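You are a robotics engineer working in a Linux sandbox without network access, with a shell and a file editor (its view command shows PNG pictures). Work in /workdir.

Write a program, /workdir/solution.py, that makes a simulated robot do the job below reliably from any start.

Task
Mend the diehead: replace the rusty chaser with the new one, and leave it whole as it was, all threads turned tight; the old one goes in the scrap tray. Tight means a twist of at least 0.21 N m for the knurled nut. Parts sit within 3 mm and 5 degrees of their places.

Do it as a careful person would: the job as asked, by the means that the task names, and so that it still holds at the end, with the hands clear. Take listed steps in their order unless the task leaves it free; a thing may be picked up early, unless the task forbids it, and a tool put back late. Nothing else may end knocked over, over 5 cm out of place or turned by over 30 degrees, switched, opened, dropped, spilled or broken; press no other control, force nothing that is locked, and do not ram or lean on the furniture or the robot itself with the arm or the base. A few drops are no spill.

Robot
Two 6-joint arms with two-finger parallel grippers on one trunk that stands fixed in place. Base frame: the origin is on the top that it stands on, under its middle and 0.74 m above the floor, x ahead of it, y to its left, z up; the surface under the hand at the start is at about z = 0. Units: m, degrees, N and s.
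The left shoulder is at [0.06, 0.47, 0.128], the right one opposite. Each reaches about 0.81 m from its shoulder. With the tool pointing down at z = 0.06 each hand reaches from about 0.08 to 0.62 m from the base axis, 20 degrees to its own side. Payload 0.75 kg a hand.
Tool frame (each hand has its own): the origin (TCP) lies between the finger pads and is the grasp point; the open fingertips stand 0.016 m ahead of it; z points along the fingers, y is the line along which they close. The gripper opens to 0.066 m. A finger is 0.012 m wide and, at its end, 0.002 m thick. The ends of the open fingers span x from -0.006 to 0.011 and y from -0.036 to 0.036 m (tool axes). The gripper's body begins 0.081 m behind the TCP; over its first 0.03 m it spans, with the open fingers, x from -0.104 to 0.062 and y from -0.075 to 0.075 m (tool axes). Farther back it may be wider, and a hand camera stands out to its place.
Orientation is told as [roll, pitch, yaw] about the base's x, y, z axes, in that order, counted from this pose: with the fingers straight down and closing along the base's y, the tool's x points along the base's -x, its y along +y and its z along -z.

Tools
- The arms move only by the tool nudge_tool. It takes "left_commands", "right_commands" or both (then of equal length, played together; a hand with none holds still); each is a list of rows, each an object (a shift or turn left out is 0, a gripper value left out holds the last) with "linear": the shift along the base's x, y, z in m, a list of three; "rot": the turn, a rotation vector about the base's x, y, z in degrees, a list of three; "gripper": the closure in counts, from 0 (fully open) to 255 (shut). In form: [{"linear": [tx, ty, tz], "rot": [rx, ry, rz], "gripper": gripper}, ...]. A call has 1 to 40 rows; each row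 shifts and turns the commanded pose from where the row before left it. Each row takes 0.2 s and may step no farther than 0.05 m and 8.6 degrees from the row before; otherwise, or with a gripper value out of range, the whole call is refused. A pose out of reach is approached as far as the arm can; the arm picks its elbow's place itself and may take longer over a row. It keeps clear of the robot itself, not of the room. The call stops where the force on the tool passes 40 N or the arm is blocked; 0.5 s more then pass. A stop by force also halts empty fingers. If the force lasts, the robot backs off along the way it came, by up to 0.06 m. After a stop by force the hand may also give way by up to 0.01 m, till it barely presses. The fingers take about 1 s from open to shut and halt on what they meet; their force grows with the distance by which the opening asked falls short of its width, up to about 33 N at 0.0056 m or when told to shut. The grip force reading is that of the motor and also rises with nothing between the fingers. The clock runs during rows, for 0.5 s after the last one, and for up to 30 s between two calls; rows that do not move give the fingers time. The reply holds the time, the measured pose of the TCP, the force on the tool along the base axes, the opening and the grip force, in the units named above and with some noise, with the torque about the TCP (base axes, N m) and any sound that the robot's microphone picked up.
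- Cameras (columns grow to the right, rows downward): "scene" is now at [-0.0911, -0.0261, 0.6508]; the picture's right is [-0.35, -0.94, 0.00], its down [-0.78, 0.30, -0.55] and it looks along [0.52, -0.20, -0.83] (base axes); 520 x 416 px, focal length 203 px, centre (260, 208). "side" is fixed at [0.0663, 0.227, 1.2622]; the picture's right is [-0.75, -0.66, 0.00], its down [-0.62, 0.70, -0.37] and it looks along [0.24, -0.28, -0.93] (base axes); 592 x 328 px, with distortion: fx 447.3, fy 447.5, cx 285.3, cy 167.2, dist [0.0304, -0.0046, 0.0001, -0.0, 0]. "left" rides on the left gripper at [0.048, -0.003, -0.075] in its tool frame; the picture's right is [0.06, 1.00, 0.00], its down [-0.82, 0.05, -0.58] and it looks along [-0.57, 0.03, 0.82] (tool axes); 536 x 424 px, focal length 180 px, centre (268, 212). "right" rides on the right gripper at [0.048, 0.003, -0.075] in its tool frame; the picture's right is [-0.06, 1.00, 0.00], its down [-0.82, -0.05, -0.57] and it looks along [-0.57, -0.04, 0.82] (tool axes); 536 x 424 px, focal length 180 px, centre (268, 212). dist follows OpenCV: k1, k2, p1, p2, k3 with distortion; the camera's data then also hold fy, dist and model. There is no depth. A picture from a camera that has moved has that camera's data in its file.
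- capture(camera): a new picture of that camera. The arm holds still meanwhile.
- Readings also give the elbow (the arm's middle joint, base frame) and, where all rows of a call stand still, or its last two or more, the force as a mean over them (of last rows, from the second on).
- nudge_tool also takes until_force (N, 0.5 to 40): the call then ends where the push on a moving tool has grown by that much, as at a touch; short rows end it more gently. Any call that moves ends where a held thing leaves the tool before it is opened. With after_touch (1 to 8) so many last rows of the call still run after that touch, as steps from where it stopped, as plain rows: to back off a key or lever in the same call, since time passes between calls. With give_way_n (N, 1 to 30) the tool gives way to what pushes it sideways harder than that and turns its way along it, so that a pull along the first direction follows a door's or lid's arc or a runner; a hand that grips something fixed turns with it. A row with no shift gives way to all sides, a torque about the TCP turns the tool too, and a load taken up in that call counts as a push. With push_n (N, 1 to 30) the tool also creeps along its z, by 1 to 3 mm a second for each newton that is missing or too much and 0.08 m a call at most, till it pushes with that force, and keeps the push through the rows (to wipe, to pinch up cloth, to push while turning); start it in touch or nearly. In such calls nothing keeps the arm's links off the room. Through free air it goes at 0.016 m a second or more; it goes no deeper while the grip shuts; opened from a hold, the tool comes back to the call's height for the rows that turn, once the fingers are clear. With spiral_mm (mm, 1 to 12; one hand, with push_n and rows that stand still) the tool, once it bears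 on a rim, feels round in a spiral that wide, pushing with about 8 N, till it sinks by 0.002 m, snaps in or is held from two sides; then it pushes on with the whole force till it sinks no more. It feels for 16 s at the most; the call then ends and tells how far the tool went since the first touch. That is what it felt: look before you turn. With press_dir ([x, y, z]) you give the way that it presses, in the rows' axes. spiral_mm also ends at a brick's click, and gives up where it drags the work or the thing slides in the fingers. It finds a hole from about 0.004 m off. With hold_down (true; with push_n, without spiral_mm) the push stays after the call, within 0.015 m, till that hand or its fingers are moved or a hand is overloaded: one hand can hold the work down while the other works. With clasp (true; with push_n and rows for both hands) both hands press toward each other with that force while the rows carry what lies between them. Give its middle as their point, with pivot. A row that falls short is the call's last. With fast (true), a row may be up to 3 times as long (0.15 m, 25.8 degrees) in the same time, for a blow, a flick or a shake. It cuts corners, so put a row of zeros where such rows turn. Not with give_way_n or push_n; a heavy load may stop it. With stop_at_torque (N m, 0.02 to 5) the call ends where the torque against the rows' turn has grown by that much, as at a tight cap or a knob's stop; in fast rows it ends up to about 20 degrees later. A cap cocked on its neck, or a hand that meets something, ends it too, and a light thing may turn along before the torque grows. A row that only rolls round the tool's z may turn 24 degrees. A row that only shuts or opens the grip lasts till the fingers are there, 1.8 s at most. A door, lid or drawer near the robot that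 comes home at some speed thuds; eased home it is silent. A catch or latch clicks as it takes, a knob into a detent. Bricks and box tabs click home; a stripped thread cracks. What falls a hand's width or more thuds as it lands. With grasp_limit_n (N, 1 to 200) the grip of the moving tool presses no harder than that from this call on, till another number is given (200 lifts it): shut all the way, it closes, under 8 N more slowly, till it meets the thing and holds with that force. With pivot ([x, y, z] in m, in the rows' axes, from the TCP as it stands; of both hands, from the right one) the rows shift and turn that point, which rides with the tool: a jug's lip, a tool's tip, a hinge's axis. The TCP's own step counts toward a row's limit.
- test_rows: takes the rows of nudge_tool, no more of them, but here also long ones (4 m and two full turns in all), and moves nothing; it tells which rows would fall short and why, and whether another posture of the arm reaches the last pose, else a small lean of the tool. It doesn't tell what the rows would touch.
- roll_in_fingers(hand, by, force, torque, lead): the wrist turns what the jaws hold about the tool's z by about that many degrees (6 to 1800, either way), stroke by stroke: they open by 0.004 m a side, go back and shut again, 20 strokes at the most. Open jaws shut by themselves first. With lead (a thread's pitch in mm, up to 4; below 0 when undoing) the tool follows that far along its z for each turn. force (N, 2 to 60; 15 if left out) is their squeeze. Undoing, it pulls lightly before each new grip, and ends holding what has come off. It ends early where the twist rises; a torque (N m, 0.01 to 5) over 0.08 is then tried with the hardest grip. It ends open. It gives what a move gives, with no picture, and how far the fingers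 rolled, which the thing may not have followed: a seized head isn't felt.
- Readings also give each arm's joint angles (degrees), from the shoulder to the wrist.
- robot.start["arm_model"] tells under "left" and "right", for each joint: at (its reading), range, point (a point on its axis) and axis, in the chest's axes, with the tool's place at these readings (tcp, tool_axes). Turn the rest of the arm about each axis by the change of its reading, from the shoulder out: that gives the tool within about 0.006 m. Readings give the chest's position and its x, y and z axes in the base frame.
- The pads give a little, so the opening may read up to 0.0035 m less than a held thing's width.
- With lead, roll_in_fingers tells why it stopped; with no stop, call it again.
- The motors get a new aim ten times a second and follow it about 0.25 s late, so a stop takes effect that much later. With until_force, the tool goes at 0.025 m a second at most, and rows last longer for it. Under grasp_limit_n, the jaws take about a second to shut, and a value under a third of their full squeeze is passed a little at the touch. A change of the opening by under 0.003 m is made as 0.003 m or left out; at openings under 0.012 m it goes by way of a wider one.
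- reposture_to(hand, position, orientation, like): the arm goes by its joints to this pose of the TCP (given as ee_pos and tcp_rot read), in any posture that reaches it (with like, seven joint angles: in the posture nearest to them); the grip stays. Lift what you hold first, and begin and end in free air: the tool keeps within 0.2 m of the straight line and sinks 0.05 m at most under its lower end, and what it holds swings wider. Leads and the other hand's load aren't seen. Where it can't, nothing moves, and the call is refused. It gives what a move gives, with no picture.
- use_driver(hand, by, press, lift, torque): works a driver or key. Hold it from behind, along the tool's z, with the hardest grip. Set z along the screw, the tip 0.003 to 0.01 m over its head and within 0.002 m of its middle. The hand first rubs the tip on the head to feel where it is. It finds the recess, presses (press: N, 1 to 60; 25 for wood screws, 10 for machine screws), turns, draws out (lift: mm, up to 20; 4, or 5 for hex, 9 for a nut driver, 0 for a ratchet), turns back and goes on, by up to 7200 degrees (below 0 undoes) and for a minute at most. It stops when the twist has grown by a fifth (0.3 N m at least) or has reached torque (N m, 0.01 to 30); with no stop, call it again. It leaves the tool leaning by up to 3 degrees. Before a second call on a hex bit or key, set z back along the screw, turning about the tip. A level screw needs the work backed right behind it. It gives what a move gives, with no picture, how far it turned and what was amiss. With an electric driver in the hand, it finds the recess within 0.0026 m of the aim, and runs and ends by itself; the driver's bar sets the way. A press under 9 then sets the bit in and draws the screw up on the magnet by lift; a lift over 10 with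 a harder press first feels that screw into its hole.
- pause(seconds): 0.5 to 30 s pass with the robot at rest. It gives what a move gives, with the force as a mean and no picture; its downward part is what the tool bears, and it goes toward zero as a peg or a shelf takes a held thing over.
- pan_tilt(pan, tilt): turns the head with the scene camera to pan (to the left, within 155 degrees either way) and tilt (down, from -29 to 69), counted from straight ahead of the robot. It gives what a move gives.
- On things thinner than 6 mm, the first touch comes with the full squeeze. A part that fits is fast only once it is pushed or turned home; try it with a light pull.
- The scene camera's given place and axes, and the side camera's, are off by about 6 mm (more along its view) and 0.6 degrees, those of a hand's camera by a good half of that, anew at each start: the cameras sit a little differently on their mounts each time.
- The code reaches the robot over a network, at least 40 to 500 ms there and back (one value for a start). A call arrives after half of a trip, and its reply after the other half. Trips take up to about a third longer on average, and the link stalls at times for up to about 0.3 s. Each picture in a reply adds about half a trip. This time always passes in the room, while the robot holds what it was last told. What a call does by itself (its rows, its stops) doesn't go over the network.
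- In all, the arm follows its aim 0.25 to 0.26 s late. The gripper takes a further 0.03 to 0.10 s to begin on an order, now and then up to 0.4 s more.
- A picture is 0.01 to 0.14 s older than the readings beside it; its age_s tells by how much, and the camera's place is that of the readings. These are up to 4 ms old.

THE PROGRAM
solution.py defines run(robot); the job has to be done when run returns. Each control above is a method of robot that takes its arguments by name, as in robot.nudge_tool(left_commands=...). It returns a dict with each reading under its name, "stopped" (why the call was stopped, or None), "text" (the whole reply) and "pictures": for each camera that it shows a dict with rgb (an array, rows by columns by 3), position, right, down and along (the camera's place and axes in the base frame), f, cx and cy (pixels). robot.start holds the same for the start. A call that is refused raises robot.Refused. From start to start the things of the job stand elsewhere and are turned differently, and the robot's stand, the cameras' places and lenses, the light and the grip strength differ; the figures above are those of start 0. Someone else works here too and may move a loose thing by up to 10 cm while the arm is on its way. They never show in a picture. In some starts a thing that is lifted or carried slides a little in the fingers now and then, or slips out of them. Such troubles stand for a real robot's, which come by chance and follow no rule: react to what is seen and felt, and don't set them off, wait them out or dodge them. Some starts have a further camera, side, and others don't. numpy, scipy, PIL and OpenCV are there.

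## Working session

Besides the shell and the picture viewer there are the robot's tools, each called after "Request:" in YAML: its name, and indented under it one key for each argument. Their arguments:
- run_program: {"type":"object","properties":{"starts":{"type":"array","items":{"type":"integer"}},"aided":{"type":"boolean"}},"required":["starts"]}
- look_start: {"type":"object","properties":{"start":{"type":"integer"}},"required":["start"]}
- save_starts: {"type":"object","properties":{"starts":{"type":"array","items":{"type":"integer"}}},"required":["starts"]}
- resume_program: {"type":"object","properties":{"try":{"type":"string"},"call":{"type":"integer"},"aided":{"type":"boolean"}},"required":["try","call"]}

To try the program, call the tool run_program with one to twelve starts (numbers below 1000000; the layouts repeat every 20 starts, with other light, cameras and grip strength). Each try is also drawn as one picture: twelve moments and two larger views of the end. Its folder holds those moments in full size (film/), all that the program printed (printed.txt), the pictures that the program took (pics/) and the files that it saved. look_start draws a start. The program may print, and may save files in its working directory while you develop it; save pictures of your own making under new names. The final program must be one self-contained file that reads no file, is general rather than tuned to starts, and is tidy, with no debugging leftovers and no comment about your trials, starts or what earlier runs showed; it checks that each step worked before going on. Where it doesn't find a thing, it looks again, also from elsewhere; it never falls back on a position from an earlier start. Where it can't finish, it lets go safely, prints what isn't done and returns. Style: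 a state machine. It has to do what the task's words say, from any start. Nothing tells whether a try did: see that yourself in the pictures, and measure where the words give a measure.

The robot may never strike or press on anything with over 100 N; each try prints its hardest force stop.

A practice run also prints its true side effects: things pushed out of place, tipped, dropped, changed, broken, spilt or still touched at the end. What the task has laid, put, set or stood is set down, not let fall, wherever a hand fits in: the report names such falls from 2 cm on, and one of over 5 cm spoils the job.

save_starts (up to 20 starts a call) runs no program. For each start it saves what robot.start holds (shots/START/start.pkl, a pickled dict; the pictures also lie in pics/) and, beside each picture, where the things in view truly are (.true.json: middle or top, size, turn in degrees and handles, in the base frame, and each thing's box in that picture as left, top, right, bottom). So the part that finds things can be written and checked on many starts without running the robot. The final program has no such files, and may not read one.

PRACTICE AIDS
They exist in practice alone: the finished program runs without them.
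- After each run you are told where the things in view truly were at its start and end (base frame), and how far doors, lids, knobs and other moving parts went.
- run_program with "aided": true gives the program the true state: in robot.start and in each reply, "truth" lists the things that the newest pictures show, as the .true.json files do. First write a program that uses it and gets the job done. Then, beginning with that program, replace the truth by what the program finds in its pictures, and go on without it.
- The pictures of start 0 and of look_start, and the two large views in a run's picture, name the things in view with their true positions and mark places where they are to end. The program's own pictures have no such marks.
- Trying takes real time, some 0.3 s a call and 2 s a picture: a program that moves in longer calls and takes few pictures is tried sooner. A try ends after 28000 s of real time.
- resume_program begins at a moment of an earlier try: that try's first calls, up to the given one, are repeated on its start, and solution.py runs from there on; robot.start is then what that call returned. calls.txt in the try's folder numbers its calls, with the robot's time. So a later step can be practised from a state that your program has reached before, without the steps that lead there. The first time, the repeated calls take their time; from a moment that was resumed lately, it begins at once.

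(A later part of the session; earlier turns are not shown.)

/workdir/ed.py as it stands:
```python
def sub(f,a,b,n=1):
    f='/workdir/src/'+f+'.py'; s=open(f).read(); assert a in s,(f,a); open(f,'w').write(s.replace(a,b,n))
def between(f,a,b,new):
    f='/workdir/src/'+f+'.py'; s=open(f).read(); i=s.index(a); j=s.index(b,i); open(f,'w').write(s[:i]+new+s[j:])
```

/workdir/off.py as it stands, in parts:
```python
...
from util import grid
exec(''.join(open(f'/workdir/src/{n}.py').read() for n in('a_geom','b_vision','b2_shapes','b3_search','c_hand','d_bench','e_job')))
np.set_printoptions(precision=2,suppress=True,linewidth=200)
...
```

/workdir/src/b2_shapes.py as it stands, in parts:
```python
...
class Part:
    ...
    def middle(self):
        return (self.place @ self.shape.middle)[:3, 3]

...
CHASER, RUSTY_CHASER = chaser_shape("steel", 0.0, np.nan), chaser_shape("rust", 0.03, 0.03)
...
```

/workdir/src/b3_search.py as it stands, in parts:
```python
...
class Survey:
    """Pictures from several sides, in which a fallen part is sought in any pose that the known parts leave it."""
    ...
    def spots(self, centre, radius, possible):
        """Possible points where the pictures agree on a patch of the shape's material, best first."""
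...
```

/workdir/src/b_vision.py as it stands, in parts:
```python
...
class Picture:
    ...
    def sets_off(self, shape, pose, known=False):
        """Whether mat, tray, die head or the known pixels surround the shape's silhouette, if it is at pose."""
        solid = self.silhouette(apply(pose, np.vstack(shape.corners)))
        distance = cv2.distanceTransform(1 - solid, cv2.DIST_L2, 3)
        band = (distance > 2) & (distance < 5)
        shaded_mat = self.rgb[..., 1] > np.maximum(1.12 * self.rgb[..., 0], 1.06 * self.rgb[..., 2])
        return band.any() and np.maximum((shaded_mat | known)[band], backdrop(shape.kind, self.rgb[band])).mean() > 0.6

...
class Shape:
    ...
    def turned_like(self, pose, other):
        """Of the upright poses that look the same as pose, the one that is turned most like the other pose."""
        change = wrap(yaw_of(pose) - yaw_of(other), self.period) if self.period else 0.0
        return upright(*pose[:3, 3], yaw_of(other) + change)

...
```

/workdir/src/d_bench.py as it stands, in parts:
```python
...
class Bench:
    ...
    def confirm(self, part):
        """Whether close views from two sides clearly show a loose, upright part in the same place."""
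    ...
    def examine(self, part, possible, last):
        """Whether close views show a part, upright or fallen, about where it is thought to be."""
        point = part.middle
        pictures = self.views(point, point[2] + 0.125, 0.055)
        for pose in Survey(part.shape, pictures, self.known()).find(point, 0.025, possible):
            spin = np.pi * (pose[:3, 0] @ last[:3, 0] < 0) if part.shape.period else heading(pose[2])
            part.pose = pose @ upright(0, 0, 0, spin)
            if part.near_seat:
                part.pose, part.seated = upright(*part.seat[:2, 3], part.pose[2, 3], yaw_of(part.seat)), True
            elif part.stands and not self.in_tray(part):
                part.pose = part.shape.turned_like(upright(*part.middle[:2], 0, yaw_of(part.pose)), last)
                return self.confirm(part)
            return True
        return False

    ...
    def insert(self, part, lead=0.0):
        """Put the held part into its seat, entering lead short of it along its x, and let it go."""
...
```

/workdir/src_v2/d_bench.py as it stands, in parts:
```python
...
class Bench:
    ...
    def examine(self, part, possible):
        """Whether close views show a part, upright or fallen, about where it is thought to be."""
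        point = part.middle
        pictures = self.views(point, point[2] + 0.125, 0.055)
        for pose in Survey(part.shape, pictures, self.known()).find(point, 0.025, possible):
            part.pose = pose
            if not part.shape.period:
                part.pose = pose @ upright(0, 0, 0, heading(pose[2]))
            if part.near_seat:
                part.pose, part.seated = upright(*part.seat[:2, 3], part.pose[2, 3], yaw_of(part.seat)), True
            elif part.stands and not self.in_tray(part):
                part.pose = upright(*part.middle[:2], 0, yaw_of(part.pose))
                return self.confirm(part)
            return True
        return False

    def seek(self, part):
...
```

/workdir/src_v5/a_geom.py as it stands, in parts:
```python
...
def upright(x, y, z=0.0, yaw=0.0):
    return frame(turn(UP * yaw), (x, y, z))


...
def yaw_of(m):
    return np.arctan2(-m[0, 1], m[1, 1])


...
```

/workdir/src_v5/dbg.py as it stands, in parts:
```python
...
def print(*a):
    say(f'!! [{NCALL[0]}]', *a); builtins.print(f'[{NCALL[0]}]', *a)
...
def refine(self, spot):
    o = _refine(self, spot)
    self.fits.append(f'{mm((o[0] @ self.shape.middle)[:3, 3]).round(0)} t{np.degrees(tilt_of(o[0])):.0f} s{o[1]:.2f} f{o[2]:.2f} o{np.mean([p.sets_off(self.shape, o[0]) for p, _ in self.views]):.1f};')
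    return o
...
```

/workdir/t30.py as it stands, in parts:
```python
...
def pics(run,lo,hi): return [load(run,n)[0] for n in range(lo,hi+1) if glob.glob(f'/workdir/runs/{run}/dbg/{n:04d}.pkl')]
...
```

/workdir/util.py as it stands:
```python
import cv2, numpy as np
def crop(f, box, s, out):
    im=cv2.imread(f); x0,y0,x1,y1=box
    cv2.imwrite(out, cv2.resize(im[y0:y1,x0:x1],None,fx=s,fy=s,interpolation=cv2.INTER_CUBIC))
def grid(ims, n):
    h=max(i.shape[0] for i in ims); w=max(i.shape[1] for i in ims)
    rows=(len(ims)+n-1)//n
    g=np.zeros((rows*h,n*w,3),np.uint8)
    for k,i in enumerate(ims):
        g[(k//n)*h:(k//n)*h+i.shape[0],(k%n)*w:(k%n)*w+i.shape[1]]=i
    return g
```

```bash
cd /workdir && cat > /tmp/p.py <<'EOF'
import sys; sys.path.insert(0,'/workdir')
from ed import *
sub('d_bench','''                part.pose = part.shape.turned_like(upright(*part.middle[:2], 0, yaw_of(part.pose)), last)
                return self.confirm(part)
''','''                part.pose = upright(*part.middle[:2], 0, yaw_of(part.pose))
                confirmed = self.confirm(part)
                part.pose = part.shape.turned_like(part.pose, last)
                return confirmed
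''')
EOF
python3 /tmp/p.py; cat t9.py; cat t36.py; cat off.py; cat lg.sh
```

```text
from off import *
import time
from multiprocessing import Pool
def P(sh,pose):
    p=Part('x',sh); p.pose=pose; return p
base=[P(BODY,np.eye(4)),P(STUDS,np.eye(4)),P(COVER,upright(0,0,0.06))]+[P(CHASER,s) for s in SLOTS]
def show(run,ns,known,centre,radius=0.03,shape='NUT',name='knurled nut'):
    shape=globals()[shape]
    if len(ns)==2: ns=[n for n in range(ns[0],ns[1]+1) if glob.glob(f'runs/{run}/dbg/{n:04d}.pkl')]
    L=[load(run,n) for n in ns]; pics=[l[0] for l in L]; d=L[0][1]
    t0=time.time(); S=Survey(shape,pics,known); F=sorted([S.refine(s) for s in S.spots(centre,radius,lambda p:p[...,0]<9)],key=lambda f:-f[1])
    o=[t['centre'] for t in pickle.load(open(sorted(glob.glob(f'runs/{run}/dbg/*.pkl'))[0],'rb'))['truth'] if t['name']=='die head cover'][0]
    out=f"{run} {ns[0]} {time.time()-t0:.0f}s "+str([(((np.array(t['centre'])-[o[0],o[1],0])*1000).round().tolist(),t['tilt']) for t in d['truth'] if t['name']==name])
    for pose,sc,fill in F[:3]: out+='\n   %.2f fill %.2f off %.1f '%(sc,fill,np.mean([p.sets_off(shape,pose) for p in pics]))+str(((pose@shape.middle)[:3,3]*1000).round())+'tilt %.0f head %.0f'%(np.degrees(np.arccos(pose[2,2])),np.degrees(heading(pose[:2,2])))
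    return out
def f(a): return show(*a)
if __name__=='__main__':
    rn=[P(NUT,upright(0,-0.045,0.066))]; ln=[P(NUT,upright(0,0.045,0.066))]; G=(0.025,'GUIDE','pipe guide')
    for o in Pool(2).map(f,[('026_start0',(721,730),base+rn+ln,(-.143,-.02),*G),('026_start3',(86,95),base+rn+ln,(0,0),*G),('026_start3',(168,177),base+rn+ln,(-.22,.085),*G),('026_start3',(127,136),base+rn+ln,(-.124,.088),*G),
      ('024_start7',(420,428),base,(-0.115,0.141)),('026_start1',(265,274),base,(.053,-.145)),
      ('023_start17',(144,153),base+rn,(0,0))]+[('025_start17',ns,base+rn,(0,0),0.025) for ns in ([175,183],[197,205],[219,227])],1): print(o)
from t9 import *
if __name__=='__main__':
    n=base+[P(NUT,upright(0,-0.045,0.066)),P(NUT,upright(0,0.045,0.066))]; G=(0.025,'GUIDE','pipe guide')
    J=[('026_start0',721,(-.143,-.02)),('026_start3',86,(0,0)),('026_start3',168,(-.22,.085)),('026_start3',127,(-.124,.088)),('027_start3',84,(0,0)),('036_start8',87,(0,0)),
       ('036_start4',108,(-.17,.198)),('036_start4',218,(-.17,.199)),('036_start4',260,(-.248,.126)),('036_start4',298,(-.254,.119)),('036_start4',332,(-.25,.122)),('036_start4',377,(-.146,.106))]
    for o in Pool(2).imap(f,[(r,(lo,lo+9),n,c,*G) for r,lo,c in J]): print(o,flush=True)
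import pickle,glob,sys
from util import grid
exec(''.join(open(f'/workdir/src/{n}.py').read() for n in('a_geom','b_vision','b2_shapes','b3_search','c_hand','d_bench','e_job')))
np.set_printoptions(precision=2,suppress=True,linewidth=200)
SH={'die head':BODY,'cover':COVER,'pipe guide':GUIDE,'left nut':NUT,'right nut':NUT,'rusty chaser':RUSTY_CHASER,'new chaser':CHASER,'scrap tray':TRAY}
def load(run,n):
    f=n if isinstance(n,str) else f'/workdir/runs/{run}/dbg/{n:04d}.pkl'
    d=pickle.load(open(f,'rb'))
    p=Picture.__new__(Picture); p.rgb=cv2.imdecode(d['png'],1).astype(np.float32); p.f=d['f']; p.centre=d['centre']; p.pose=d['pose']; p.read_pose=d['read_pose']
    p.covered=np.zeros(p.rgb.shape[:2],bool); p.covered=Fingers(d['width']).shadow(p,d['tool'])
    d['places']={a[0]:(d['tool']@b if a[3] else b) for a,b in zip(d['parts'],d['postparts'])}
    return p,d
def save(ims,cols): cv2.imwrite('/workdir/v/a.png',grid([np.clip(i[:,:,::-1],0,255).astype(np.uint8) for i in ims],cols))
# lg.sh run from to [all]: the log of a run without the plain moves
R=runs/$1
awk -v lo=${2:-0} -v hi=${3:-99999} '{ if (match($0,/\[[0-9]+\] /) && RSTART<12) n=substr($0,RSTART+1,RLENGTH-3)+0; if (n>=lo && n<=hi) print }' $R/dbg.txt > /tmp/lg.txt
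if [ "$4" = all ]; then cat /tmp/lg.txt; elif [ "$4" = look ]; then grep -v '^  \[[0-9]*\] nudge' /tmp/lg.txt; else grep -v -e '^  \[[0-9]*\] nudge' -e '^  \[[0-9]*\] look' -e '^  settle' -e '^  spin' -e '^        [a-z]' -e 'hold .* nut' /tmp/lg.txt; fi | cut -c1-${W:-170}
```

```bash
cd /workdir && W=220 sh lg.sh 040_start311 290 700 | head -120
```

```text
CK 291 scrap_rusty_chaser t=613.2 cpu=16
  * [295] sight rusty chaser True 84/86 | err [-0.  0.  0.] Tyaw 135.0 Ttilt 0
  * [299] sight rusty chaser True 86/86 | err [-0.  0.  0.] Tyaw 135.0 Ttilt 0
  * [307] hold rusty chaser right [ 2.3  0.  35.2] [0.1 0. ] w=0.0133 g=32.9 q=[ 67.  50.  42.   3.  85. -63.]
  STOP [310] stopped in row 2 (right hand): the held thing left the tool; the commanded pose is now the measured one [2.9, 6.3, 1.4] [-0.08, 0.02, 0.0]
!! [310] scrap_rusty_chaser: the right hand was stopped: stopped in row 2 (right hand): the held thing left the tool; the commanded pose is now the measured one
CK 312 lost rusty chaser
!! [312] LOST rusty chaser last [-24.  22.] [([-24.0, 23.0, 75.0], 135.0, 0)]
  * [316] sits rusty chaser False
  * [326] survey rust cpu 48.1 n=0 [-15.  25.  54.] t87 s1.05 f0.80 o0.4; [-15.  25.  54.] t80 s1.04 f0.80 o0.4; [-15.  24.  55.] t80 s1.02 f0.78 o0.4; [-11. 211.  15.] t180 s-0.06 f-0.18 o0.0; [ -2. 153.  53.] t100 s-0.
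  * [337] survey rust cpu 60.6 n=0 [-14.  28.  54.] t112 s0.94 f0.73 o0.4; [-14.  23.  55.] t57 s1.04 f0.78 o0.4; [-16.  23.  57.] t99 s0.97 f0.76 o0.2; [18. 62. 14.] t26 s-0.28 f-0.10 o0.8; [-14.   6.  72.] t123 s0.69 f
  * [348] survey rust cpu 40.5 n=0 [-16.  26.  54.] t87 s0.71 f0.57 o0.4; [-15.  25.  55.] t69 s0.73 f0.54 o0.4; [-15.  25.  54.] t81 s0.73 f0.56 o0.4; [-329.  123.   20.] t87 s-0.03 f-0.09 o0.8; [-296.  139.   25.] t15 
  * [358] survey rust cpu 52.5 n=0 [-16.  26.  54.] t85 s0.86 f0.72 o0.4; [-16.  26.  54.] t83 s0.86 f0.73 o0.4; [-16.  26.  54.] t83 s0.85 f0.74 o0.4; [-14.  16.  54.] t91 s0.60 f0.53 o0.2; [-11. -72.  19.] t47 s-0.06 f
  * [368] survey rust cpu 53.1 n=0 [-15.  25.  54.] t59 s0.71 f0.61 o0.2; [-15.  25.  54.] t56 s0.74 f0.62 o0.2; [-17.  27.  54.] t58 s0.69 f0.56 o0.2; [246. 159.  15.] t179 s0.06 f0.17 o0.2; [-15.  24.  57.] t53 s0.76 f
  * [378] survey rust cpu 49.0 n=1 [-14.  25.  54.] t75 s1.06 f0.80 o0.4; [-16.  24.  58.] t85 s1.04 f0.75 o0.6; [-15.  24.  58.] t45 s1.05 f0.74 o0.4; [-20. 204.  18.] t90 s-0.06 f-0.18 o0.0; [ 16. 178.  15.] t0 s-0.12 
  * [388] survey rust cpu 38.9 n=0 [-15.  25.  54.] t82 s1.09 f0.79 o0.4; [-15.  26.  55.] t79 s1.06 f0.77 o0.4; [-16.  25.  58.] t56 s1.02 f0.70 o0.4; [-22.  21.  62.] t61 s0.87 f0.56 o0.4;
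  * [388] examine False rusty chaser mid [-16.  24.  58.] tilt 85 z [0.94 0.33 0.09] x [-0.33  0.8   0.5 ] seated False | err [-2.  0.  5.] Tyaw 111.0 Ttilt 71
  * [399] survey rust cpu 60.8 n=0 [-14.  28.  55.] t113 s0.95 f0.73 o0.4; [-15.  25.  56.] t49 s1.00 f0.73 o0.4; [-14.  23.  56.] t59 s1.03 f0.79 o0.4; [13. 63. 12.] t161 s-0.27 f-0.12 o0.4; [-20.  -4.  75.] t18 s0.38 f
  * [410] survey rust cpu 20.0 n=1 [-15.  25.  55.] t57 s1.55 f0.71 o0.4; [-17.  25.  57.] t35 s1.40 f0.69 o0.6;
  * [410] examine True rusty chaser mid [-17.  25.  57.] tilt 35 z [0.54 0.21 0.82] x [-0.47  0.88  0.08] seated False | err [-3.  1.  4.] Tyaw 111.0 Ttilt 71
  * [410] seek rusty chaser mid [-17.  25.  57.] tilt 35 z [0.54 0.21 0.82] x [-0.47  0.88  0.08] seated False | err [-3.  1.  4.] Tyaw 111.0 Ttilt 71
  * [412] plan_rescue left grip 2 slant 12 -> place [-199.  216.    0.] tilt 0 slant 24
  * [419] hold rusty chaser left [-4.2 -0.  24.1] [23.4  0. ] w=0.035 g=32.8 q=[  57.   32.   75.    7.   80. -100.]
  STOP [424] stopped in row 6 (left hand): the held thing left the tool; the commanded pose is now the measured one [0.9, 0.3, 1.6] [0.09, 0.02, 0.09]
!! [424] scrap_rusty_chaser: the left hand was stopped: stopped in row 6 (left hand): the held thing left the tool; the commanded pose is now the measured one
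CK 426 lost rusty chaser
!! [426] LOST rusty chaser last [-199.  217.] [([-15.0, 27.0, 77.0], 118.0, 73)]
  * [437] survey rust cpu 11.7 n=2 [-153.  330.    8.] t90 s0.61 f0.73 o1.0; [-152.  329.    8.] t90 s0.60 f0.73 o0.6; [-311.  112.   36.] t170 s-0.07 f-0.13 o1.0; [-312.  159.   23.] t173 s-0.12 f-0.20 o1.0; [ -4. 205. 
  * [455] survey rust cpu 3.1 n=2 [-152.  326.    8.] t89 s1.13 f0.81 o0.8; [-152.  327.    8.] t87 s1.13 f0.81 o0.8;
  * [455] examine True rusty chaser mid [-152.  326.    8.] tilt 89 z [0.97 0.25 0.02] x [-0.25  0.97 -0.02] seated False | err [ 0.  0. -5.] Tyaw 101.0 Ttilt 67
  * [455] seek rusty chaser mid [-152.  326.    8.] tilt 89 z [0.97 0.25 0.02] x [-0.25  0.97 -0.02] seated False | err [ 0.  0. -5.] Tyaw 101.0 Ttilt 67
  * [458] plan_rescue left grip 2 slant 7 -> place [-214.  220.    7.] tilt 90 slant 6
     >> left hand out of reach, approached as far as the arm can: row 4 (row 4: the arm would meet the robot's body; short by 0.007 m and 0.0 degrees)
     >> left hand out of reach, approached as far as the arm can: row 1 (row 1: the arm would meet the robot's body; short by 0.018 m and 0.0 degrees)
     >> left hand out of reach, approached as far as the arm can: row 1 (row 1: the arm would meet the robot's body; short by 0.018 m and 0.0 degrees)
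     >> left hand out of reach, approached as far as the arm can: row 1 (row 1: the arm would meet the robot's body; short by 0.018 m and 0.0 degrees)
     >> left hand out of reach, approached as far as the arm can: row 1 (row 1: the arm would meet the robot's body; short by 0.019 m and 0.0 degrees)
     >> left hand out of reach, approached as far as the arm can: row 1 (row 1: the arm would meet the robot's body; short by 0.018 m and 0.0 degrees)
     >> left hand out of reach, approached as far as the arm can: row 1 (row 1: the arm would meet the robot's body; short by 0.018 m and 0.0 degrees)
     >> left hand out of reach, approached as far as the arm can: row 1 (row 1: the arm would meet the robot's body; short by 0.017 m and 0.0 degrees)
     >> left hand out of reach, approached as far as the arm can: row 1 (row 1: the arm would meet the robot's body; short by 0.018 m and 0.0 degrees)
     >> left hand out of reach, approached as far as the arm can: row 1 (row 1: the arm would meet the robot's body; short by 0.018 m and 0.0 degrees)
     >> left hand out of reach, approached as far as the arm can: row 1 (row 1: the arm would meet the robot's body; short by 0.018 m and 0.0 degrees)
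     >> left hand out of reach, approached as far as the arm can: row 1 (row 1: the arm would meet the robot's body; short by 0.018 m and 0.0 degrees)
     >> left hand out of reach, approached as far as the arm can: row 1 (row 1: the arm would meet the robot's body; short by 0.018 m and 0.0 degrees)
     >> left hand out of reach, approached as far as the arm can: row 1 (row 1: the arm would meet the robot's body; short by 0.018 m and 0.0 degrees)
     >> left hand out of reach, approached as far as the arm can: row 1 (row 1: the arm would meet the robot's body; short by 0.018 m and 0.0 degrees)
     >> left hand out of reach, approached as far as the arm can: row 1 (row 1: the arm would meet the robot's body; short by 0.018 m and 0.0 degrees)
     >> left hand out of reach, approached as far as the arm can: row 1 (row 1: the arm would meet the robot's body; short by 0.019 m and 0.0 degrees)
     >> left hand out of reach, approached as far as the arm can: row 1 (row 1: the arm would meet the robot's body; short by 0.019 m and 0.0 degrees)
     >> left hand out of reach, approached as far as the arm can: row 1 (row 1: the arm would meet the robot's body; short by 0.018 m and 0.0 degrees)
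     >> left hand out of reach, approached as far as the arm can: row 1 (row 1: the arm would meet the robot's body; short by 0.018 m and 0.0 degrees)
     >> left hand out of reach, approached as far as the arm can: row 1 (row 1: the arm would meet the robot's body; short by 0.017 m and 0.0 degrees)
     >> left hand out of reach, approached as far as the arm can: row 1 (row 1: the arm would meet the robot's body; short by 0.017 m and 0.0 degrees)
     >> left hand out of reach, approached as far as the arm can: row 1 (row 1: the arm would meet the robot's body; short by 0.018 m and 0.0 degrees)
     >> left hand out of reach, approached as far as the arm can: row 1 (row 1: the arm would meet the robot's body; short by 0.018 m and 0.0 degrees)
     >> left hand out of reach, approached as far as the arm can: row 1 (row 1: the arm would meet the robot's body; short by 0.019 m and 0.0 degrees)
!! [485] scrap_rusty_chaser: the left hand doesn't get to its place
CK 485 lost rusty chaser
!! [485] LOST rusty chaser last [-166.  322.] [([-152.0, 326.0, 13.0], 101.0, 67)]
  * [496] survey rust cpu 9.1 n=2 [-153.  327.    8.] t87 s0.71 f0.82 o1.0; [-152.  326.    7.] t91 s0.73 f0.82 o1.0; [-130.  321.   15.] t179 s0.15 f0.28 o0.0; [-102.  519.   15.] t180 s-0.01 f-0.00 o0.2; [-82. 457.  15
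  * [515] survey rust cpu 4.7 n=2 [-153.  326.    9.] t85 s1.12 f0.81 o1.0; [-152.  327.   11.] t82 s1.12 f0.82 o1.0; [-150.  324.   11.] t85 s1.05 f0.77 o0.4;
  * [515] examine True rusty chaser mid [-152.  327.   11.] tilt 82 z [0.97 0.21 0.14] x [-0.2   0.97 -0.11] seated False | err [ 0.  1. -2.] Tyaw 101.0 Ttilt 67
  * [515] seek rusty chaser mid [-152.  327.   11.] tilt 82 z [0.97 0.21 0.14] x [-0.2   0.97 -0.11] seated False | err [ 0.  1. -2.] Tyaw 101.0 Ttilt 67
  * [517] plan_rescue left grip 2 slant 6 -> place [-214.  220.    7.] tilt 90 slant 6
     >> left hand out of reach, approached as far as the arm can: row 3 (row 3: the arm would meet the robot's body; short by 0.008 m and 0.0 degrees)
     >> left hand out of reach, approached as far as the arm can: row 1 (row 1: the arm would meet the robot's body; short by 0.021 m and 1.0 degrees)
     >> left hand out of reach, approached as far as the arm can: row 1 (row 1: the arm would meet the robot's body; short by 0.021 m and 1.0 degrees)
     >> left hand out of reach, approached as far as the arm can: row 1 (row 1: the arm would meet the robot's body; short by 0.019 m and 1.0 degrees)
     >> left hand out of reach, approached as far as the arm can: row 1 (row 1: the arm would meet the robot's body; short by 0.021 m and 1.0 degrees)
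     >> left hand out of reach, approached as far as the arm can: row 1 (row 1: the arm would meet the robot's body; short by 0.021 m and 1.0 degrees)
     >> left hand out of reach, approached as far as the arm can: row 1 (row 1: the arm would meet the robot's body; short by 0.02 m and 1.0 degrees)
     >> left hand out of reach, approached as far as the arm can: row 1 (row 1: the arm would meet the robot's body; short by 0.02 m and 1.0 degrees)
     >> left hand out of reach, approached as far as the arm can: row 1 (row 1: the arm would meet the robot's body; short by 0.021 m and 1.0 degrees)
     >> left hand out of reach, approached as far as the arm can: row 1 (row 1: the arm would meet the robot's body; short by 0.02 m and 1.0 degrees)
     >> left hand out of reach, approached as far as the arm can: row 1 (row 1: the arm would meet the robot's body; short by 0.02 m and 1.0 degrees)
     >> left hand out of reach, approached as far as the arm can: row 1 (row 1: the arm would meet the robot's body; short by 0.02 m and 1.0 degrees)
     >> left hand out of reach, approached as far as the arm can: row 1 (row 1: the arm would meet the robot's body; short by 0.02 m and 1.0 degrees)
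     >> left hand out of reach, approached as far as the arm can: row 1 (row 1: the arm would meet the robot's body; short by 0.02 m and 1.0 degrees)
     >> left hand out of reach, approached as far as the arm can: row 1 (row 1: the arm would meet the robot's body; short by 0.02 m and 1.0 degrees)
     >> left hand out of reach, approached as far as the arm can: row 1 (row 1: the arm would meet the robot's body; short by 0.02 m and 1.0 degrees)
     >> left hand out of reach, approached as far as the arm can: row 1 (row 1: the arm would meet the robot's body; short by 0.021 m and 1.0 degrees)
     >> left hand out of reach, approached as far as the arm can: row 1 (row 1: the arm would meet the robot's body; short by 0.019 m and 1.0 degrees)
     >> left hand out of reach, approached as far as the arm can: row 1 (row 1: the arm would meet the robot's body; short by 0.021 m and 1.0 degrees)
     >> left hand out of reach, approached as far as the arm can: row 1 (row 1: the arm would meet the robot's body; short by 0.021 m and 1.0 degrees)
     >> left hand out of reach, approached as far as the arm can: row 1 (row 1: the arm would meet the robot's body; short by 0.02 m and 1.0 degrees)
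     >> left hand out of reach, approached as far as the arm can: row 1 (row 1: the arm would meet the robot's body; short by 0.02 m and 1.0 degrees)
     >> left hand out of reach, approached as far as the arm can: row 1 (row 1: the arm would meet the robot's body; short by 0.021 m and 1.0 degrees)
     >> left hand out of reach, approached as far as the arm can: row 1 (row 1: the arm would meet the robot's body; short by 0.02 m and 1.0 degrees)
     >> left hand out of reach, approached as far as the arm can: row 1 (row 1: the arm would meet the robot's body; short by 0.021 m and 1.0 degrees)
!! [544] scrap_rusty_chaser: the left hand doesn't get to its place
CK 544 lost rusty chaser
!! [544] LOST rusty chaser last [-166.  324.] [([-152.0, 326.0, 13.0], 101.0, 67)]
  * [555] survey rust cpu 9.4 n=2 [-153.  327.    8.] t89 s0.72 f0.82 o1.0; [-153.  327.    7.] t90 s0.73 f0.82 o1.0; [-130.  319.   15.] t179 s0.14 f0.26 o0.0; [-107.  517.   18.] t90 s-0.01 f-0.02 o0.2; [-89. 451.  15.
  * [574] survey rust cpu 4.9 n=3 [-152.  326.    8.] t92 s1.13 f0.81 o0.8; [-151.  327.   10.] t85 s1.13 f0.82 o0.8; [-151.  324.   10.] t87 s1.08 f0.79 o0.6;
  * [574] examine True rusty chaser mid [-152.  326.    8.] tilt 92 z [ 0.97  0.24 -0.04] x [-0.24  0.97 -0.03] seated False | err [-0.  0. -5.] Tyaw 101.0 Ttilt 67
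  * [574] seek rusty chaser mid [-152.  326.    8.] tilt 92 z [ 0.97  0.24 -0.04] x [-0.24  0.97 -0.03] seated False | err [-0.  0. -5.] Tyaw 101.0 Ttilt 67
  * [576] plan_rescue left grip 2 slant 10 -> place [-220.  236.    7.] tilt 90 slant 12
     >> left hand out of reach, approached as far as the arm can: row 4 (row 4: the arm would meet the robot's body; short by 0.005 m and 0.0 degrees)
     >> left hand out of reach, approached as far as the arm can: row 1 (row 1: the arm would meet the robot's body; short by 0.019 m and 0.0 degrees)
     >> left hand out of reach, approached as far as the arm can: row 1 (row 1: the arm would meet the robot's body; short by 0.017 m and 0.0 degrees)
     >> left hand out of reach, approached as far as the arm can: row 1 (row 1: the arm would meet the robot's body; short by 0.018 m and 0.0 degrees)
     >> left hand out of reach, approached as far as the arm can: row 1 (row 1: the arm would meet the robot's body; short by 0.018 m and 0.0 degrees)
     >> left hand out of reach, approached as far as the arm can: row 1 (row 1: the arm would meet the robot's body; short by 0.019 m and 0.0 degrees)
     >> left hand out of reach, approached as far as the arm can: row 1 (row 1: the arm would meet the robot's body; short by 0.018 m and 0.0 degrees)
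     >> left hand out of reach, approached as far as the arm can: row 1 (row 1: the arm would meet the robot's body; short by 0.017 m and 0.0 degrees)
     >> left hand out of reach, approached as far as the arm can: row 1 (row 1: the arm would meet the robot's body; short by 0.018 m and 0.0 degrees)
     >> left hand out of reach, approached as far as the arm can: row 1 (row 1: the arm would meet the robot's body; short by 0.018 m and 0.0 degrees)
     >> left hand out of reach, approached as far as the arm can: row 1 (row 1: the arm would meet the robot's body; short by 0.017 m and 0.0 degrees)
     >> left hand out of reach, approached as far as the arm can: row 1 (row 1: the arm would meet the robot's body; short by 0.018 m and 0.0 degrees)
     >> left hand out of reach, approached as far as the arm can: row 1 (row 1: the arm would meet the robot's body; short by 0.017 m and 0.0 degrees)
     >> left hand out of reach, approached as far as the arm can: row 1 (row 1: the arm would meet the robot's body; short by 0.018 m and 0.0 degrees)
     >> left hand out of reach, approached as far as the arm can: row 1 (row 1: the arm would meet the robot's body; short by 0.017 m and 0.0 degrees)
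     >> left hand out of reach, approached as far as the arm can: row 1 (row 1: the arm would meet the robot's body; short by 0.018 m and 0.0 degrees)
     >> left hand out of reach, approached as far as the arm can: row 1 (row 1: the arm would meet the robot's body; short by 0.017 m and 0.0 degrees)
     >> left hand out of reach, approached as far as the arm can: row 1 (row 1: the arm would meet the robot's body; short by 0.018 m and 0.0 degrees)
     >> left hand out of reach, approached as far as the arm can: row 1 (row 1: the arm would meet the robot's body; short by 0.018 m and 0.0 degrees)
     >> left hand out of reach, approached as far as the arm can: row 1 (row 1: the arm would meet the robot's body; short by 0.018 m and 0.0 degrees)
     >> left hand out of reach, approached as far as the arm can: row 1 (row 1: the arm would meet the robot's body; short by 0.018 m and 0.0 degrees)
     >> left hand out of reach, approached as far as the arm can: row 1 (row 1: the arm would meet the robot's body; short by 0.018 m and 0.0 degrees)
```

```bash
cd /workdir && cat src/dbg.py; cat stress_036.txt
```

```text
# ---- development only
import pickle, os, sys, time, traceback, builtins
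np.set_printoptions(precision=4, suppress=True, linewidth=200)
LOG = open('dbg.txt', 'w')
NCALL = [0]
TRUTH = [None]
def say(*a):
    builtins.print(*a, file=LOG, flush=True)
def print(*a):
    say(f'!! [{NCALL[0]}]', *a); builtins.print(f'[{NCALL[0]}]', *a)
def mm(v): return (np.asarray(v) * 1000).round(1)
def brief(r, h):
    return f"t={r['t']} {h[0]} {r[h+'_ee_pos']} {r[h+'_tcp_rot']} F{r[h+'_contact_force']} M{r[h+'_moment']} w={r[h+'_width']} g={r[h+'_gripper_force']}"
class Spy:
    def __init__(s, robot):
        s.r = robot; s.start = robot.start; s.Refused = robot.Refused
    def __getattr__(s, name):
        def f(**kw):
            NCALL[0] += 1
            r = getattr(s.r, name)(**kw)
            if name == 'capture':
                TRUTH[0] = r.get('truth', None)
                return r
            h = kw.get('hand') or ('left' if 'left_commands' in kw else 'right')
            o = {k: v for k, v in kw.items() if not k.endswith('commands') and k != 'hand'}
            say(f'  [{NCALL[0]}]', name[:5], len(kw.get(h + '_commands', [])), o or '', brief(r, h))
            if r['stopped']: say(f'  STOP [{NCALL[0]}]', r['stopped'], r[h+'_contact_force'], r[h+'_moment'])
            for l in r['text'].split('\n'):
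                if l and not l.startswith(('t:', 'left_', 'right_', 'chest', 'head pan', 'stops so far', 'left joints allow', 'right joints allow', 'Stopped', 'stopped')): say('     >>', l[:200])
            return r
        return f
def draw(picture, parts, spreads, scale=2):
    im = cv2.resize(np.clip(picture.rgb[:, :, ::-1], 0, 255).astype(np.uint8), None, fx=scale, fy=scale, interpolation=cv2.INTER_CUBIC)
    for p in parts:
        pl = p.place
        pts = apply(pl, p.shape.edges(apply(inverse(pl), picture.pose[:3, 3]))[0])
        for u in picture.project(pts):
            if abs(u).max() < 2000: cv2.circle(im, tuple(np.round((u + .5) * scale - .5).astype(int)), 1, (255, 255, 0) if p not in spreads else (255, 0, 255), -1)
    return im
TRUE_NAME = {'cover': 'die head cover', 'left nut': 'knurled nut', 'right nut': 'knurled nut'}
def true_of(link, p):
    c = [(apply(inverse(link.origin), t['centre']), t) for t in TRUTH[0] or [] if 'centre' in t and t['name'] == TRUE_NAME.get(p.name, p.name)]
    if not c or not hasattr(link, 'true_origin'): return ''
    c = [(np.array(t['centre']) - link.true_origin, t) for _, t in c]
    mid = apply(p.place, (0, 0, p.shape.height / 2))
    v, t = min(c, key=lambda c: norm(c[0] - mid))
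    return f"| err {mm(mid - v).round(0)} Tyaw {t.get('yaw')} Ttilt {t.get('tilt')}"
_study = Hand.study
def study(self, picture, spreads, reach):
    parts = list(spreads)
    before = self.pose; pre = dict(state=self.state.copy(), cov=self.cov.copy(), parts=[(p.name, p.pose.copy(), spreads.get(p), bool(p.hand)) for p in parts])
    old = {p: p.pose for p in parts}
    _study(self, picture, spreads, reach); spreads = [p for p in spreads if spreads[p].any()]
    d = gap(self.pose, before)
    say(f'  [{NCALL[0]}] look {self.side[0]}', mm(self.pose[:3, 3]).round(0), 'd', mm(d[:3]), np.degrees(d[3:]).round(1), ' '.join(f'{p.name.replace(" ", "")[:5]}:{p.matched}/{p.shown}' for p in parts))
    for p in spreads:
        w = p.place; e = gap(p.pose, old[p])
        if p.hand: say('       held', p.name, 'slide', mm(e[:3]), np.degrees(e[3:]).round(1), true_of(self.link, p))
        else: say('       ', p.name, mm(w[:3, 3]), np.degrees(w[:2, 2]).round(1) if tilt_of(w) > 1e-3 else '', 'yaw %.1f' % np.degrees(yaw_of(w)), true_of(self.link, p))
    os.makedirs('dbg', exist_ok=True)
    cv2.imwrite(f'dbg/{NCALL[0]:04d}.jpg', draw(picture, parts, spreads), [cv2.IMWRITE_JPEG_QUALITY, 70])
    pickle.dump(dict(pre, side=self.side, origin=self.link.origin, png=cv2.imencode('.jpg', np.clip(picture.rgb, 0, 255).astype(np.uint8), [cv2.IMWRITE_JPEG_QUALITY, 97, cv2.IMWRITE_JPEG_SAMPLING_FACTOR, cv2.IMWRITE_JPEG_SAMPLING_FACTOR_444])[1], f=picture.f, centre=picture.centre, pose=picture.pose, read_pose=picture.read_pose, q=picture.q, mount=picture.mount, tool=self.pose, width=self.read('width'), truth=TRUTH[0], post=self.state, postparts=[p.pose for p in parts]), open(f'dbg/{NCALL[0]:04d}.pkl', 'wb'))
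Hand.study = study
_settle = Hand.settle
def settle(self, goal, *a, **k):
    n = NCALL[0]; _settle(self, goal, *a, **k); e = gap(self.pose, goal)
    say('  settle', NCALL[0] - n, mm(e[:3]), np.degrees(e[3:]).round(1))
Hand.settle = settle
DRIVES = []
_drive = Hand.drive
def drive(self, joints, **k):
    q0, a0 = self.q, self.aim.copy()
    try: return _drive(self, joints, **k)
    finally: DRIVES.append(dict(n=NCALL[0], side=self.side, q0=q0, a0=a0, joints=np.array(joints), q1=self.q, a1=self.aim.copy(), k=k, w=self.read('width'), g=self.read('gripper_force'), F=self.read('contact_force'), stopped=self.link.reading['stopped']))
Hand.drive = drive
_spin = Hand.spin
def spin(self, angle, **k):
    a, r = self.pose, self.roll; out = _spin(self, angle, **k)
    say('  spin %.0f/%.0f' % (np.degrees(self.roll - r), np.degrees(angle)), 'drift', mm(self.pose[:3, 3] - a[:3, 3]), 'lean', np.degrees(self.pose[:2, 2]).round(1), 'twist %.2f' % self.twist)
    return out
Hand.spin = spin
def traced(cls, name, show):
    inner = getattr(cls, name)
    def f(self, *a, **k):
        out = inner(self, *a, **k)
        say(f'  * [{NCALL[0]}] {name}', show(self, out, *a, **k))
        return out
    setattr(cls, name, f)
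def tip_at(self, out, tip, *a, **k): return str(mm(apply(self.pose, tip))) + str(np.degrees(self.pose[:2, 2]).round(1)) + str(self.read('contact_force'))
traced(Hand, 'dip', tip_at); traced(Hand, 'wiggle', tip_at)
traced(Bench, 'spot', lambda s, o, part, hands: f'{part.name} base {mm((s.link.origin @ o)[:2, 3])} yaw {np.degrees(yaw_of(o)):.0f}')
traced(Bench, 'hold', lambda s, o, part, hand, tool: f'{part.name} {hand.side} {mm(part.pose[:3, 3])} {np.degrees(part.pose[:2, 2]).round(1)} w={hand.read("width")} g={hand.read("gripper_force")} q={np.degrees(hand.q).round(0)}')
traced(Bench, 'sight', lambda s, o, hand, part, *a: f'{part.name} {o} {part.matched}/{part.shown} ' + true_of(s.link, part))
traced(Bench, 'sits', lambda s, o, hand, part: f'{part.name} {o}')
traced(Bench, 'confirm', lambda s, o, part: f'{part.name} {o} {mm(part.pose[:2, 3])}')
traced(Bench, 'locate', lambda s, o, part: f'{part.name}')
traced(Job, 'greyness', lambda s, o, end: o)
def posed(s, part): return f'{part.name} mid {mm(part.middle).round(0)} tilt {np.degrees(tilt_of(part.place)):.0f} z {part.place[:3, 2].round(2)} x {part.place[:3, 0].round(2)} seated {part.seated} ' + true_of(s.link, part)
traced(Bench, 'examine', lambda s, o, part, possible, last: f'{o} ' + posed(s, part))
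traced(Bench, 'seek', lambda s, o, part: posed(s, part))
traced(Bench, 'plan_rescue', lambda s, o, part: f'{o[0].side} grip {part.grips.index(o[1])} slant {180 - np.degrees(tilt_of(part.pose @ o[2])):.0f} -> place {mm(o[3][:3, 3]).round(0)} tilt {np.degrees(tilt_of(o[3])):.0f} slant {180 - np.degrees(tilt_of(o[3] @ o[2])):.0f}')
_find = Survey.find
def find(self, centre, radius, possible):
    t = time.process_time(); self.fits = []
    out = _find(self, centre, radius, possible)
    say(f'  * [{NCALL[0]}] survey {self.shape.kind} cpu {time.process_time() - t:.1f} n={len(out)}', *self.fits)
    return out
Survey.find = find
_refine = Survey.refine
def refine(self, spot):
    o = _refine(self, spot)
    self.fits.append(f'{mm((o[0] @ self.shape.middle)[:3, 3]).round(0)} t{np.degrees(tilt_of(o[0])):.0f} s{o[1]:.2f} f{o[2]:.2f} o{np.mean([p.sets_off(self.shape, o[0]) for p, _ in self.views]):.1f};')
    return o
Survey.refine = refine
_locate = Bench.locate
def locate(self, part):
    if part.pose is not None and part is not self.tray:
        checkpoint((self, self.state_name), 'lost ' + part.name)
        ts = [t for t in TRUTH[0] or [] if t['name'] == TRUE_NAME.get(part.name, part.name)]
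        print('LOST', part.name, 'last', mm(part.pose[:2, 3]).round(0), [(mm(np.array(t['centre']) - self.link.true_origin).round(0).tolist(), t['yaw'], t['tilt']) for t in ts])
    _locate(self, part)
Bench.locate = locate

# fault injection: the fingers are opened while a part is carried
STRESS = eval(open('/workdir/stress.txt').read()) if os.path.exists('/workdir/stress.txt') else {}
class Quit(Exception): pass
def maybe_drop(self, part, moment):
    plan = getattr(self, 'plan', None)
    if plan and plan[0][:3] == (self.state_name, part.name, moment):
        _, _, _, shift, rot = plan.pop(0)
        hand = part.hand
        hand.move(nudged(hand.pose, np.r_[shift, np.radians(rot)]), step=0.01)
        print('INJECTED drop of', part.name, mm(part.middle).round(0))
        hand.jaws(min(WIDE_OPEN, part.grip.opening + 0.01)); self.link.call('pause', seconds=1.0); hand.jaws(0.0)
        self.dropped = True
_lift = Bench.lift
def lift(self, part, height):
    _lift(self, part, height); maybe_drop(self, part, 'lift')
    if not part.hand.grips(part.grip.width): self.look(part.hand)
Bench.lift = lift
_let_go = Bench.let_go
def let_go(self, part, pose):
    e = gap(part.place, pose); say('  * let_go', part.name, mm(e[:3]), np.degrees(e[3:]).round(1), part.hand.read('contact_force')); _let_go(self, part, pose)
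Bench.let_go = let_go

class Keep(pickle.Pickler):
    def persistent_id(s, o):
        if isinstance(o, Spy): return 'robot'
        if isinstance(o, (type, Shape, Grip, list)):
            for k, v in globals().items():
                if v is o and (getattr(o, '__module__', None) == __name__ or k.endswith('_GRIPS')): return k
                if k.endswith('_GRIPS') and any(g is o for g in v): return f'{k}[{v.index(o)}]'

class Load(pickle.Unpickler):
    def persistent_load(s, k): return s.robot if k == 'robot' else eval(k, globals())
def checkpoint(obj, label=''):
    os.makedirs('ck', exist_ok=True)
    with open(f'ck/{NCALL[0]:04d}.pkl', 'wb') as f: Keep(f).dump((NCALL[0], obj))
    say(f'CK {NCALL[0]} {label}')
def restore(robot):
    if robot.start['t'] == 0: return None
    with open(open('/workdir/resume.txt').read().strip(), 'rb') as f:
        u = Load(f); u.robot = robot; NCALL[0], obj = u.load()
    return obj
def stated(name):
    inner = getattr(Job, name)
    def f(self):
        self.state_name = name
        checkpoint((self, name), f'{name} t={self.link.reading["t"]} cpu={time.process_time():.0f}')
        if getattr(self, 'dropped', False) and not self.plan and STRESS.get('quit'): raise Quit('recovered')
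        return inner(self)
    setattr(Job, name, f)
for _n in list(vars(Job)):
    if _n.startswith(('find_', 'calib', 'remove_', 'scrap_', 'fit_', 'withdraw', 'inspect')): stated(_n)
def run(robot):
    spy = Spy(robot)
    job, state = restore(spy) or (Job(spy), 'find_die_head')
    if robot.start['t'] == 0:
        for t in robot.start.get('truth') or []:
            if t['name'] == 'die head cover': job.link.true_origin = np.array([*t['centre'][:2], 0])
    key = round(robot.start['left_ee_pos'][0], 4) if robot.start['t'] == 0 else 'resume'
    say('key', key)
    if key in STRESS: job.plan = list(STRESS[key])
    try:
        out = job.work(state)
    except Quit as e:
        out = str(e)
    except Exception:
        out = 'CRASH ' + traceback.format_exc()[-900:]
    pickle.dump(DRIVES, open('drives.pkl', 'wb'))
    print('END', out, 't=%.0f' % job.link.reading['t'], 'cpu=%.0f' % time.process_time())
{
0.267: [('fit_new_chaser','new chaser','lift',(0,0,0.02),(-30,20,0))],
0.3069: [('fit_nuts','left nut','lift',(0,0,0.02),(0,35,0))],
0.3363: [('remove_cover','cover','lift',(0.01,0.02,0.012),(0,0,0))],
0.3085: [('remove_guide','pipe guide','lift',(0.008,0,0.012),(0,0,0)), ('scrap_rusty_chaser','rusty chaser','lift',(0,0,0.012),(0,0,0))],
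}
```

```bash
cd /workdir && sed -i 's/o{np.mean(\[p.sets_off(self.shape, o\[0\]) for p, _ in self.views\]):.1f}/o{np.mean([p.sets_off(self.shape, o[0], c[..., 1] > 0) for p, c in self.views]):.1f}/' src/dbg.py && cat > t38.py <<'EOF'
from t30 import *
def f(a):
    run,lo,hi,c,rad=a
    P=pics(run,lo,hi); S=Survey(RUSTY_CHASER,P,base); t=time.time()
    F=sorted([S.refine(s) for s in S.spots(c,rad,lambda p:p[...,0]<9)],key=lambda f:-f[1])
    out=f'{lo} n={len(P)} {time.time()-t:.0f}s'
    for pose,sc,fill in F: out+='\n   %.2f fill %.2f off %.1f '%(sc,fill,np.mean([p.sets_off(RUSTY_CHASER,pose,c[...,1]>0) for p,c in S.views]))+str(((pose@CHASER.middle)[:3,3]*1000).round())+'tilt %.0f'%np.degrees(np.arccos(pose[2,2]))+str(pose[:3,2])+str(pose[:3,0])
    return out
if __name__=='__main__':
    for o in Pool(2).imap(f,[('040_start311',317,326,(-.024,.022),.2),('040_start311',379,388,(-.016,.024),.025),('040_start311',400,410,(-.016,.024),.025)]): print(o)
EOF
python3 t38.py
```

```text
317 n=5 59s
   1.04 fill 0.80 off 1.0 [-15.  25.  54.]tilt 81[0.91 0.38 0.16][-0.39  0.92  0.06]
   1.03 fill 0.81 off 1.0 [-14.  25.  54.]tilt 78[0.92 0.32 0.2 ][-0.35  0.93  0.09]
   1.00 fill 0.72 off 1.0 [-15.  24.  57.]tilt 54[0.76 0.28 0.59][-0.34  0.94  0.  ]
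   -0.06 fill -0.18 off 0.0 [-24. 209.  15.]tilt 180[-0.   -0.01 -1.  ][-0.14 -0.99  0.01]
   -0.08 fill -0.18 off 0.2 [-42. 197.  15.]tilt 180[-0.  0. -1.][-0.08 -1.   -0.  ]
   -0.12 fill -0.26 off 1.0 [ -2. 121.  18.]tilt 90[-0.52 -0.85  0.  ][ 0. -0. -1.]
379 n=5 49s
   1.08 fill 0.78 off 1.0 [-15.  25.  54.]tilt 81[0.92 0.36 0.16][-0.37  0.93  0.05]
   1.04 fill 0.72 off 1.0 [-16.  25.  56.]tilt 51[0.73 0.26 0.63][-0.41  0.9   0.11]
   1.01 fill 0.69 off 1.0 [-16.  24.  58.]tilt 58[0.81 0.27 0.53][-0.26  0.96 -0.09]
   0.86 fill 0.59 off 1.0 [-22.  21.  59.]tilt 81[ 0.45 -0.88  0.15][ 0.88  0.42 -0.2 ]
400 n=5 34s
   1.59 fill 0.75 off 1.0 [-15.  24.  53.]tilt 76[0.91 0.33 0.25][-0.37  0.92  0.11]
   1.55 fill 0.76 off 1.0 [-15.  25.  53.]tilt 77[0.92 0.32 0.22][-0.35  0.92  0.15]
   1.46 fill 0.74 off 1.0 [-14.  25.  54.]tilt 76[0.92 0.32 0.24][-0.35  0.93  0.08]
```

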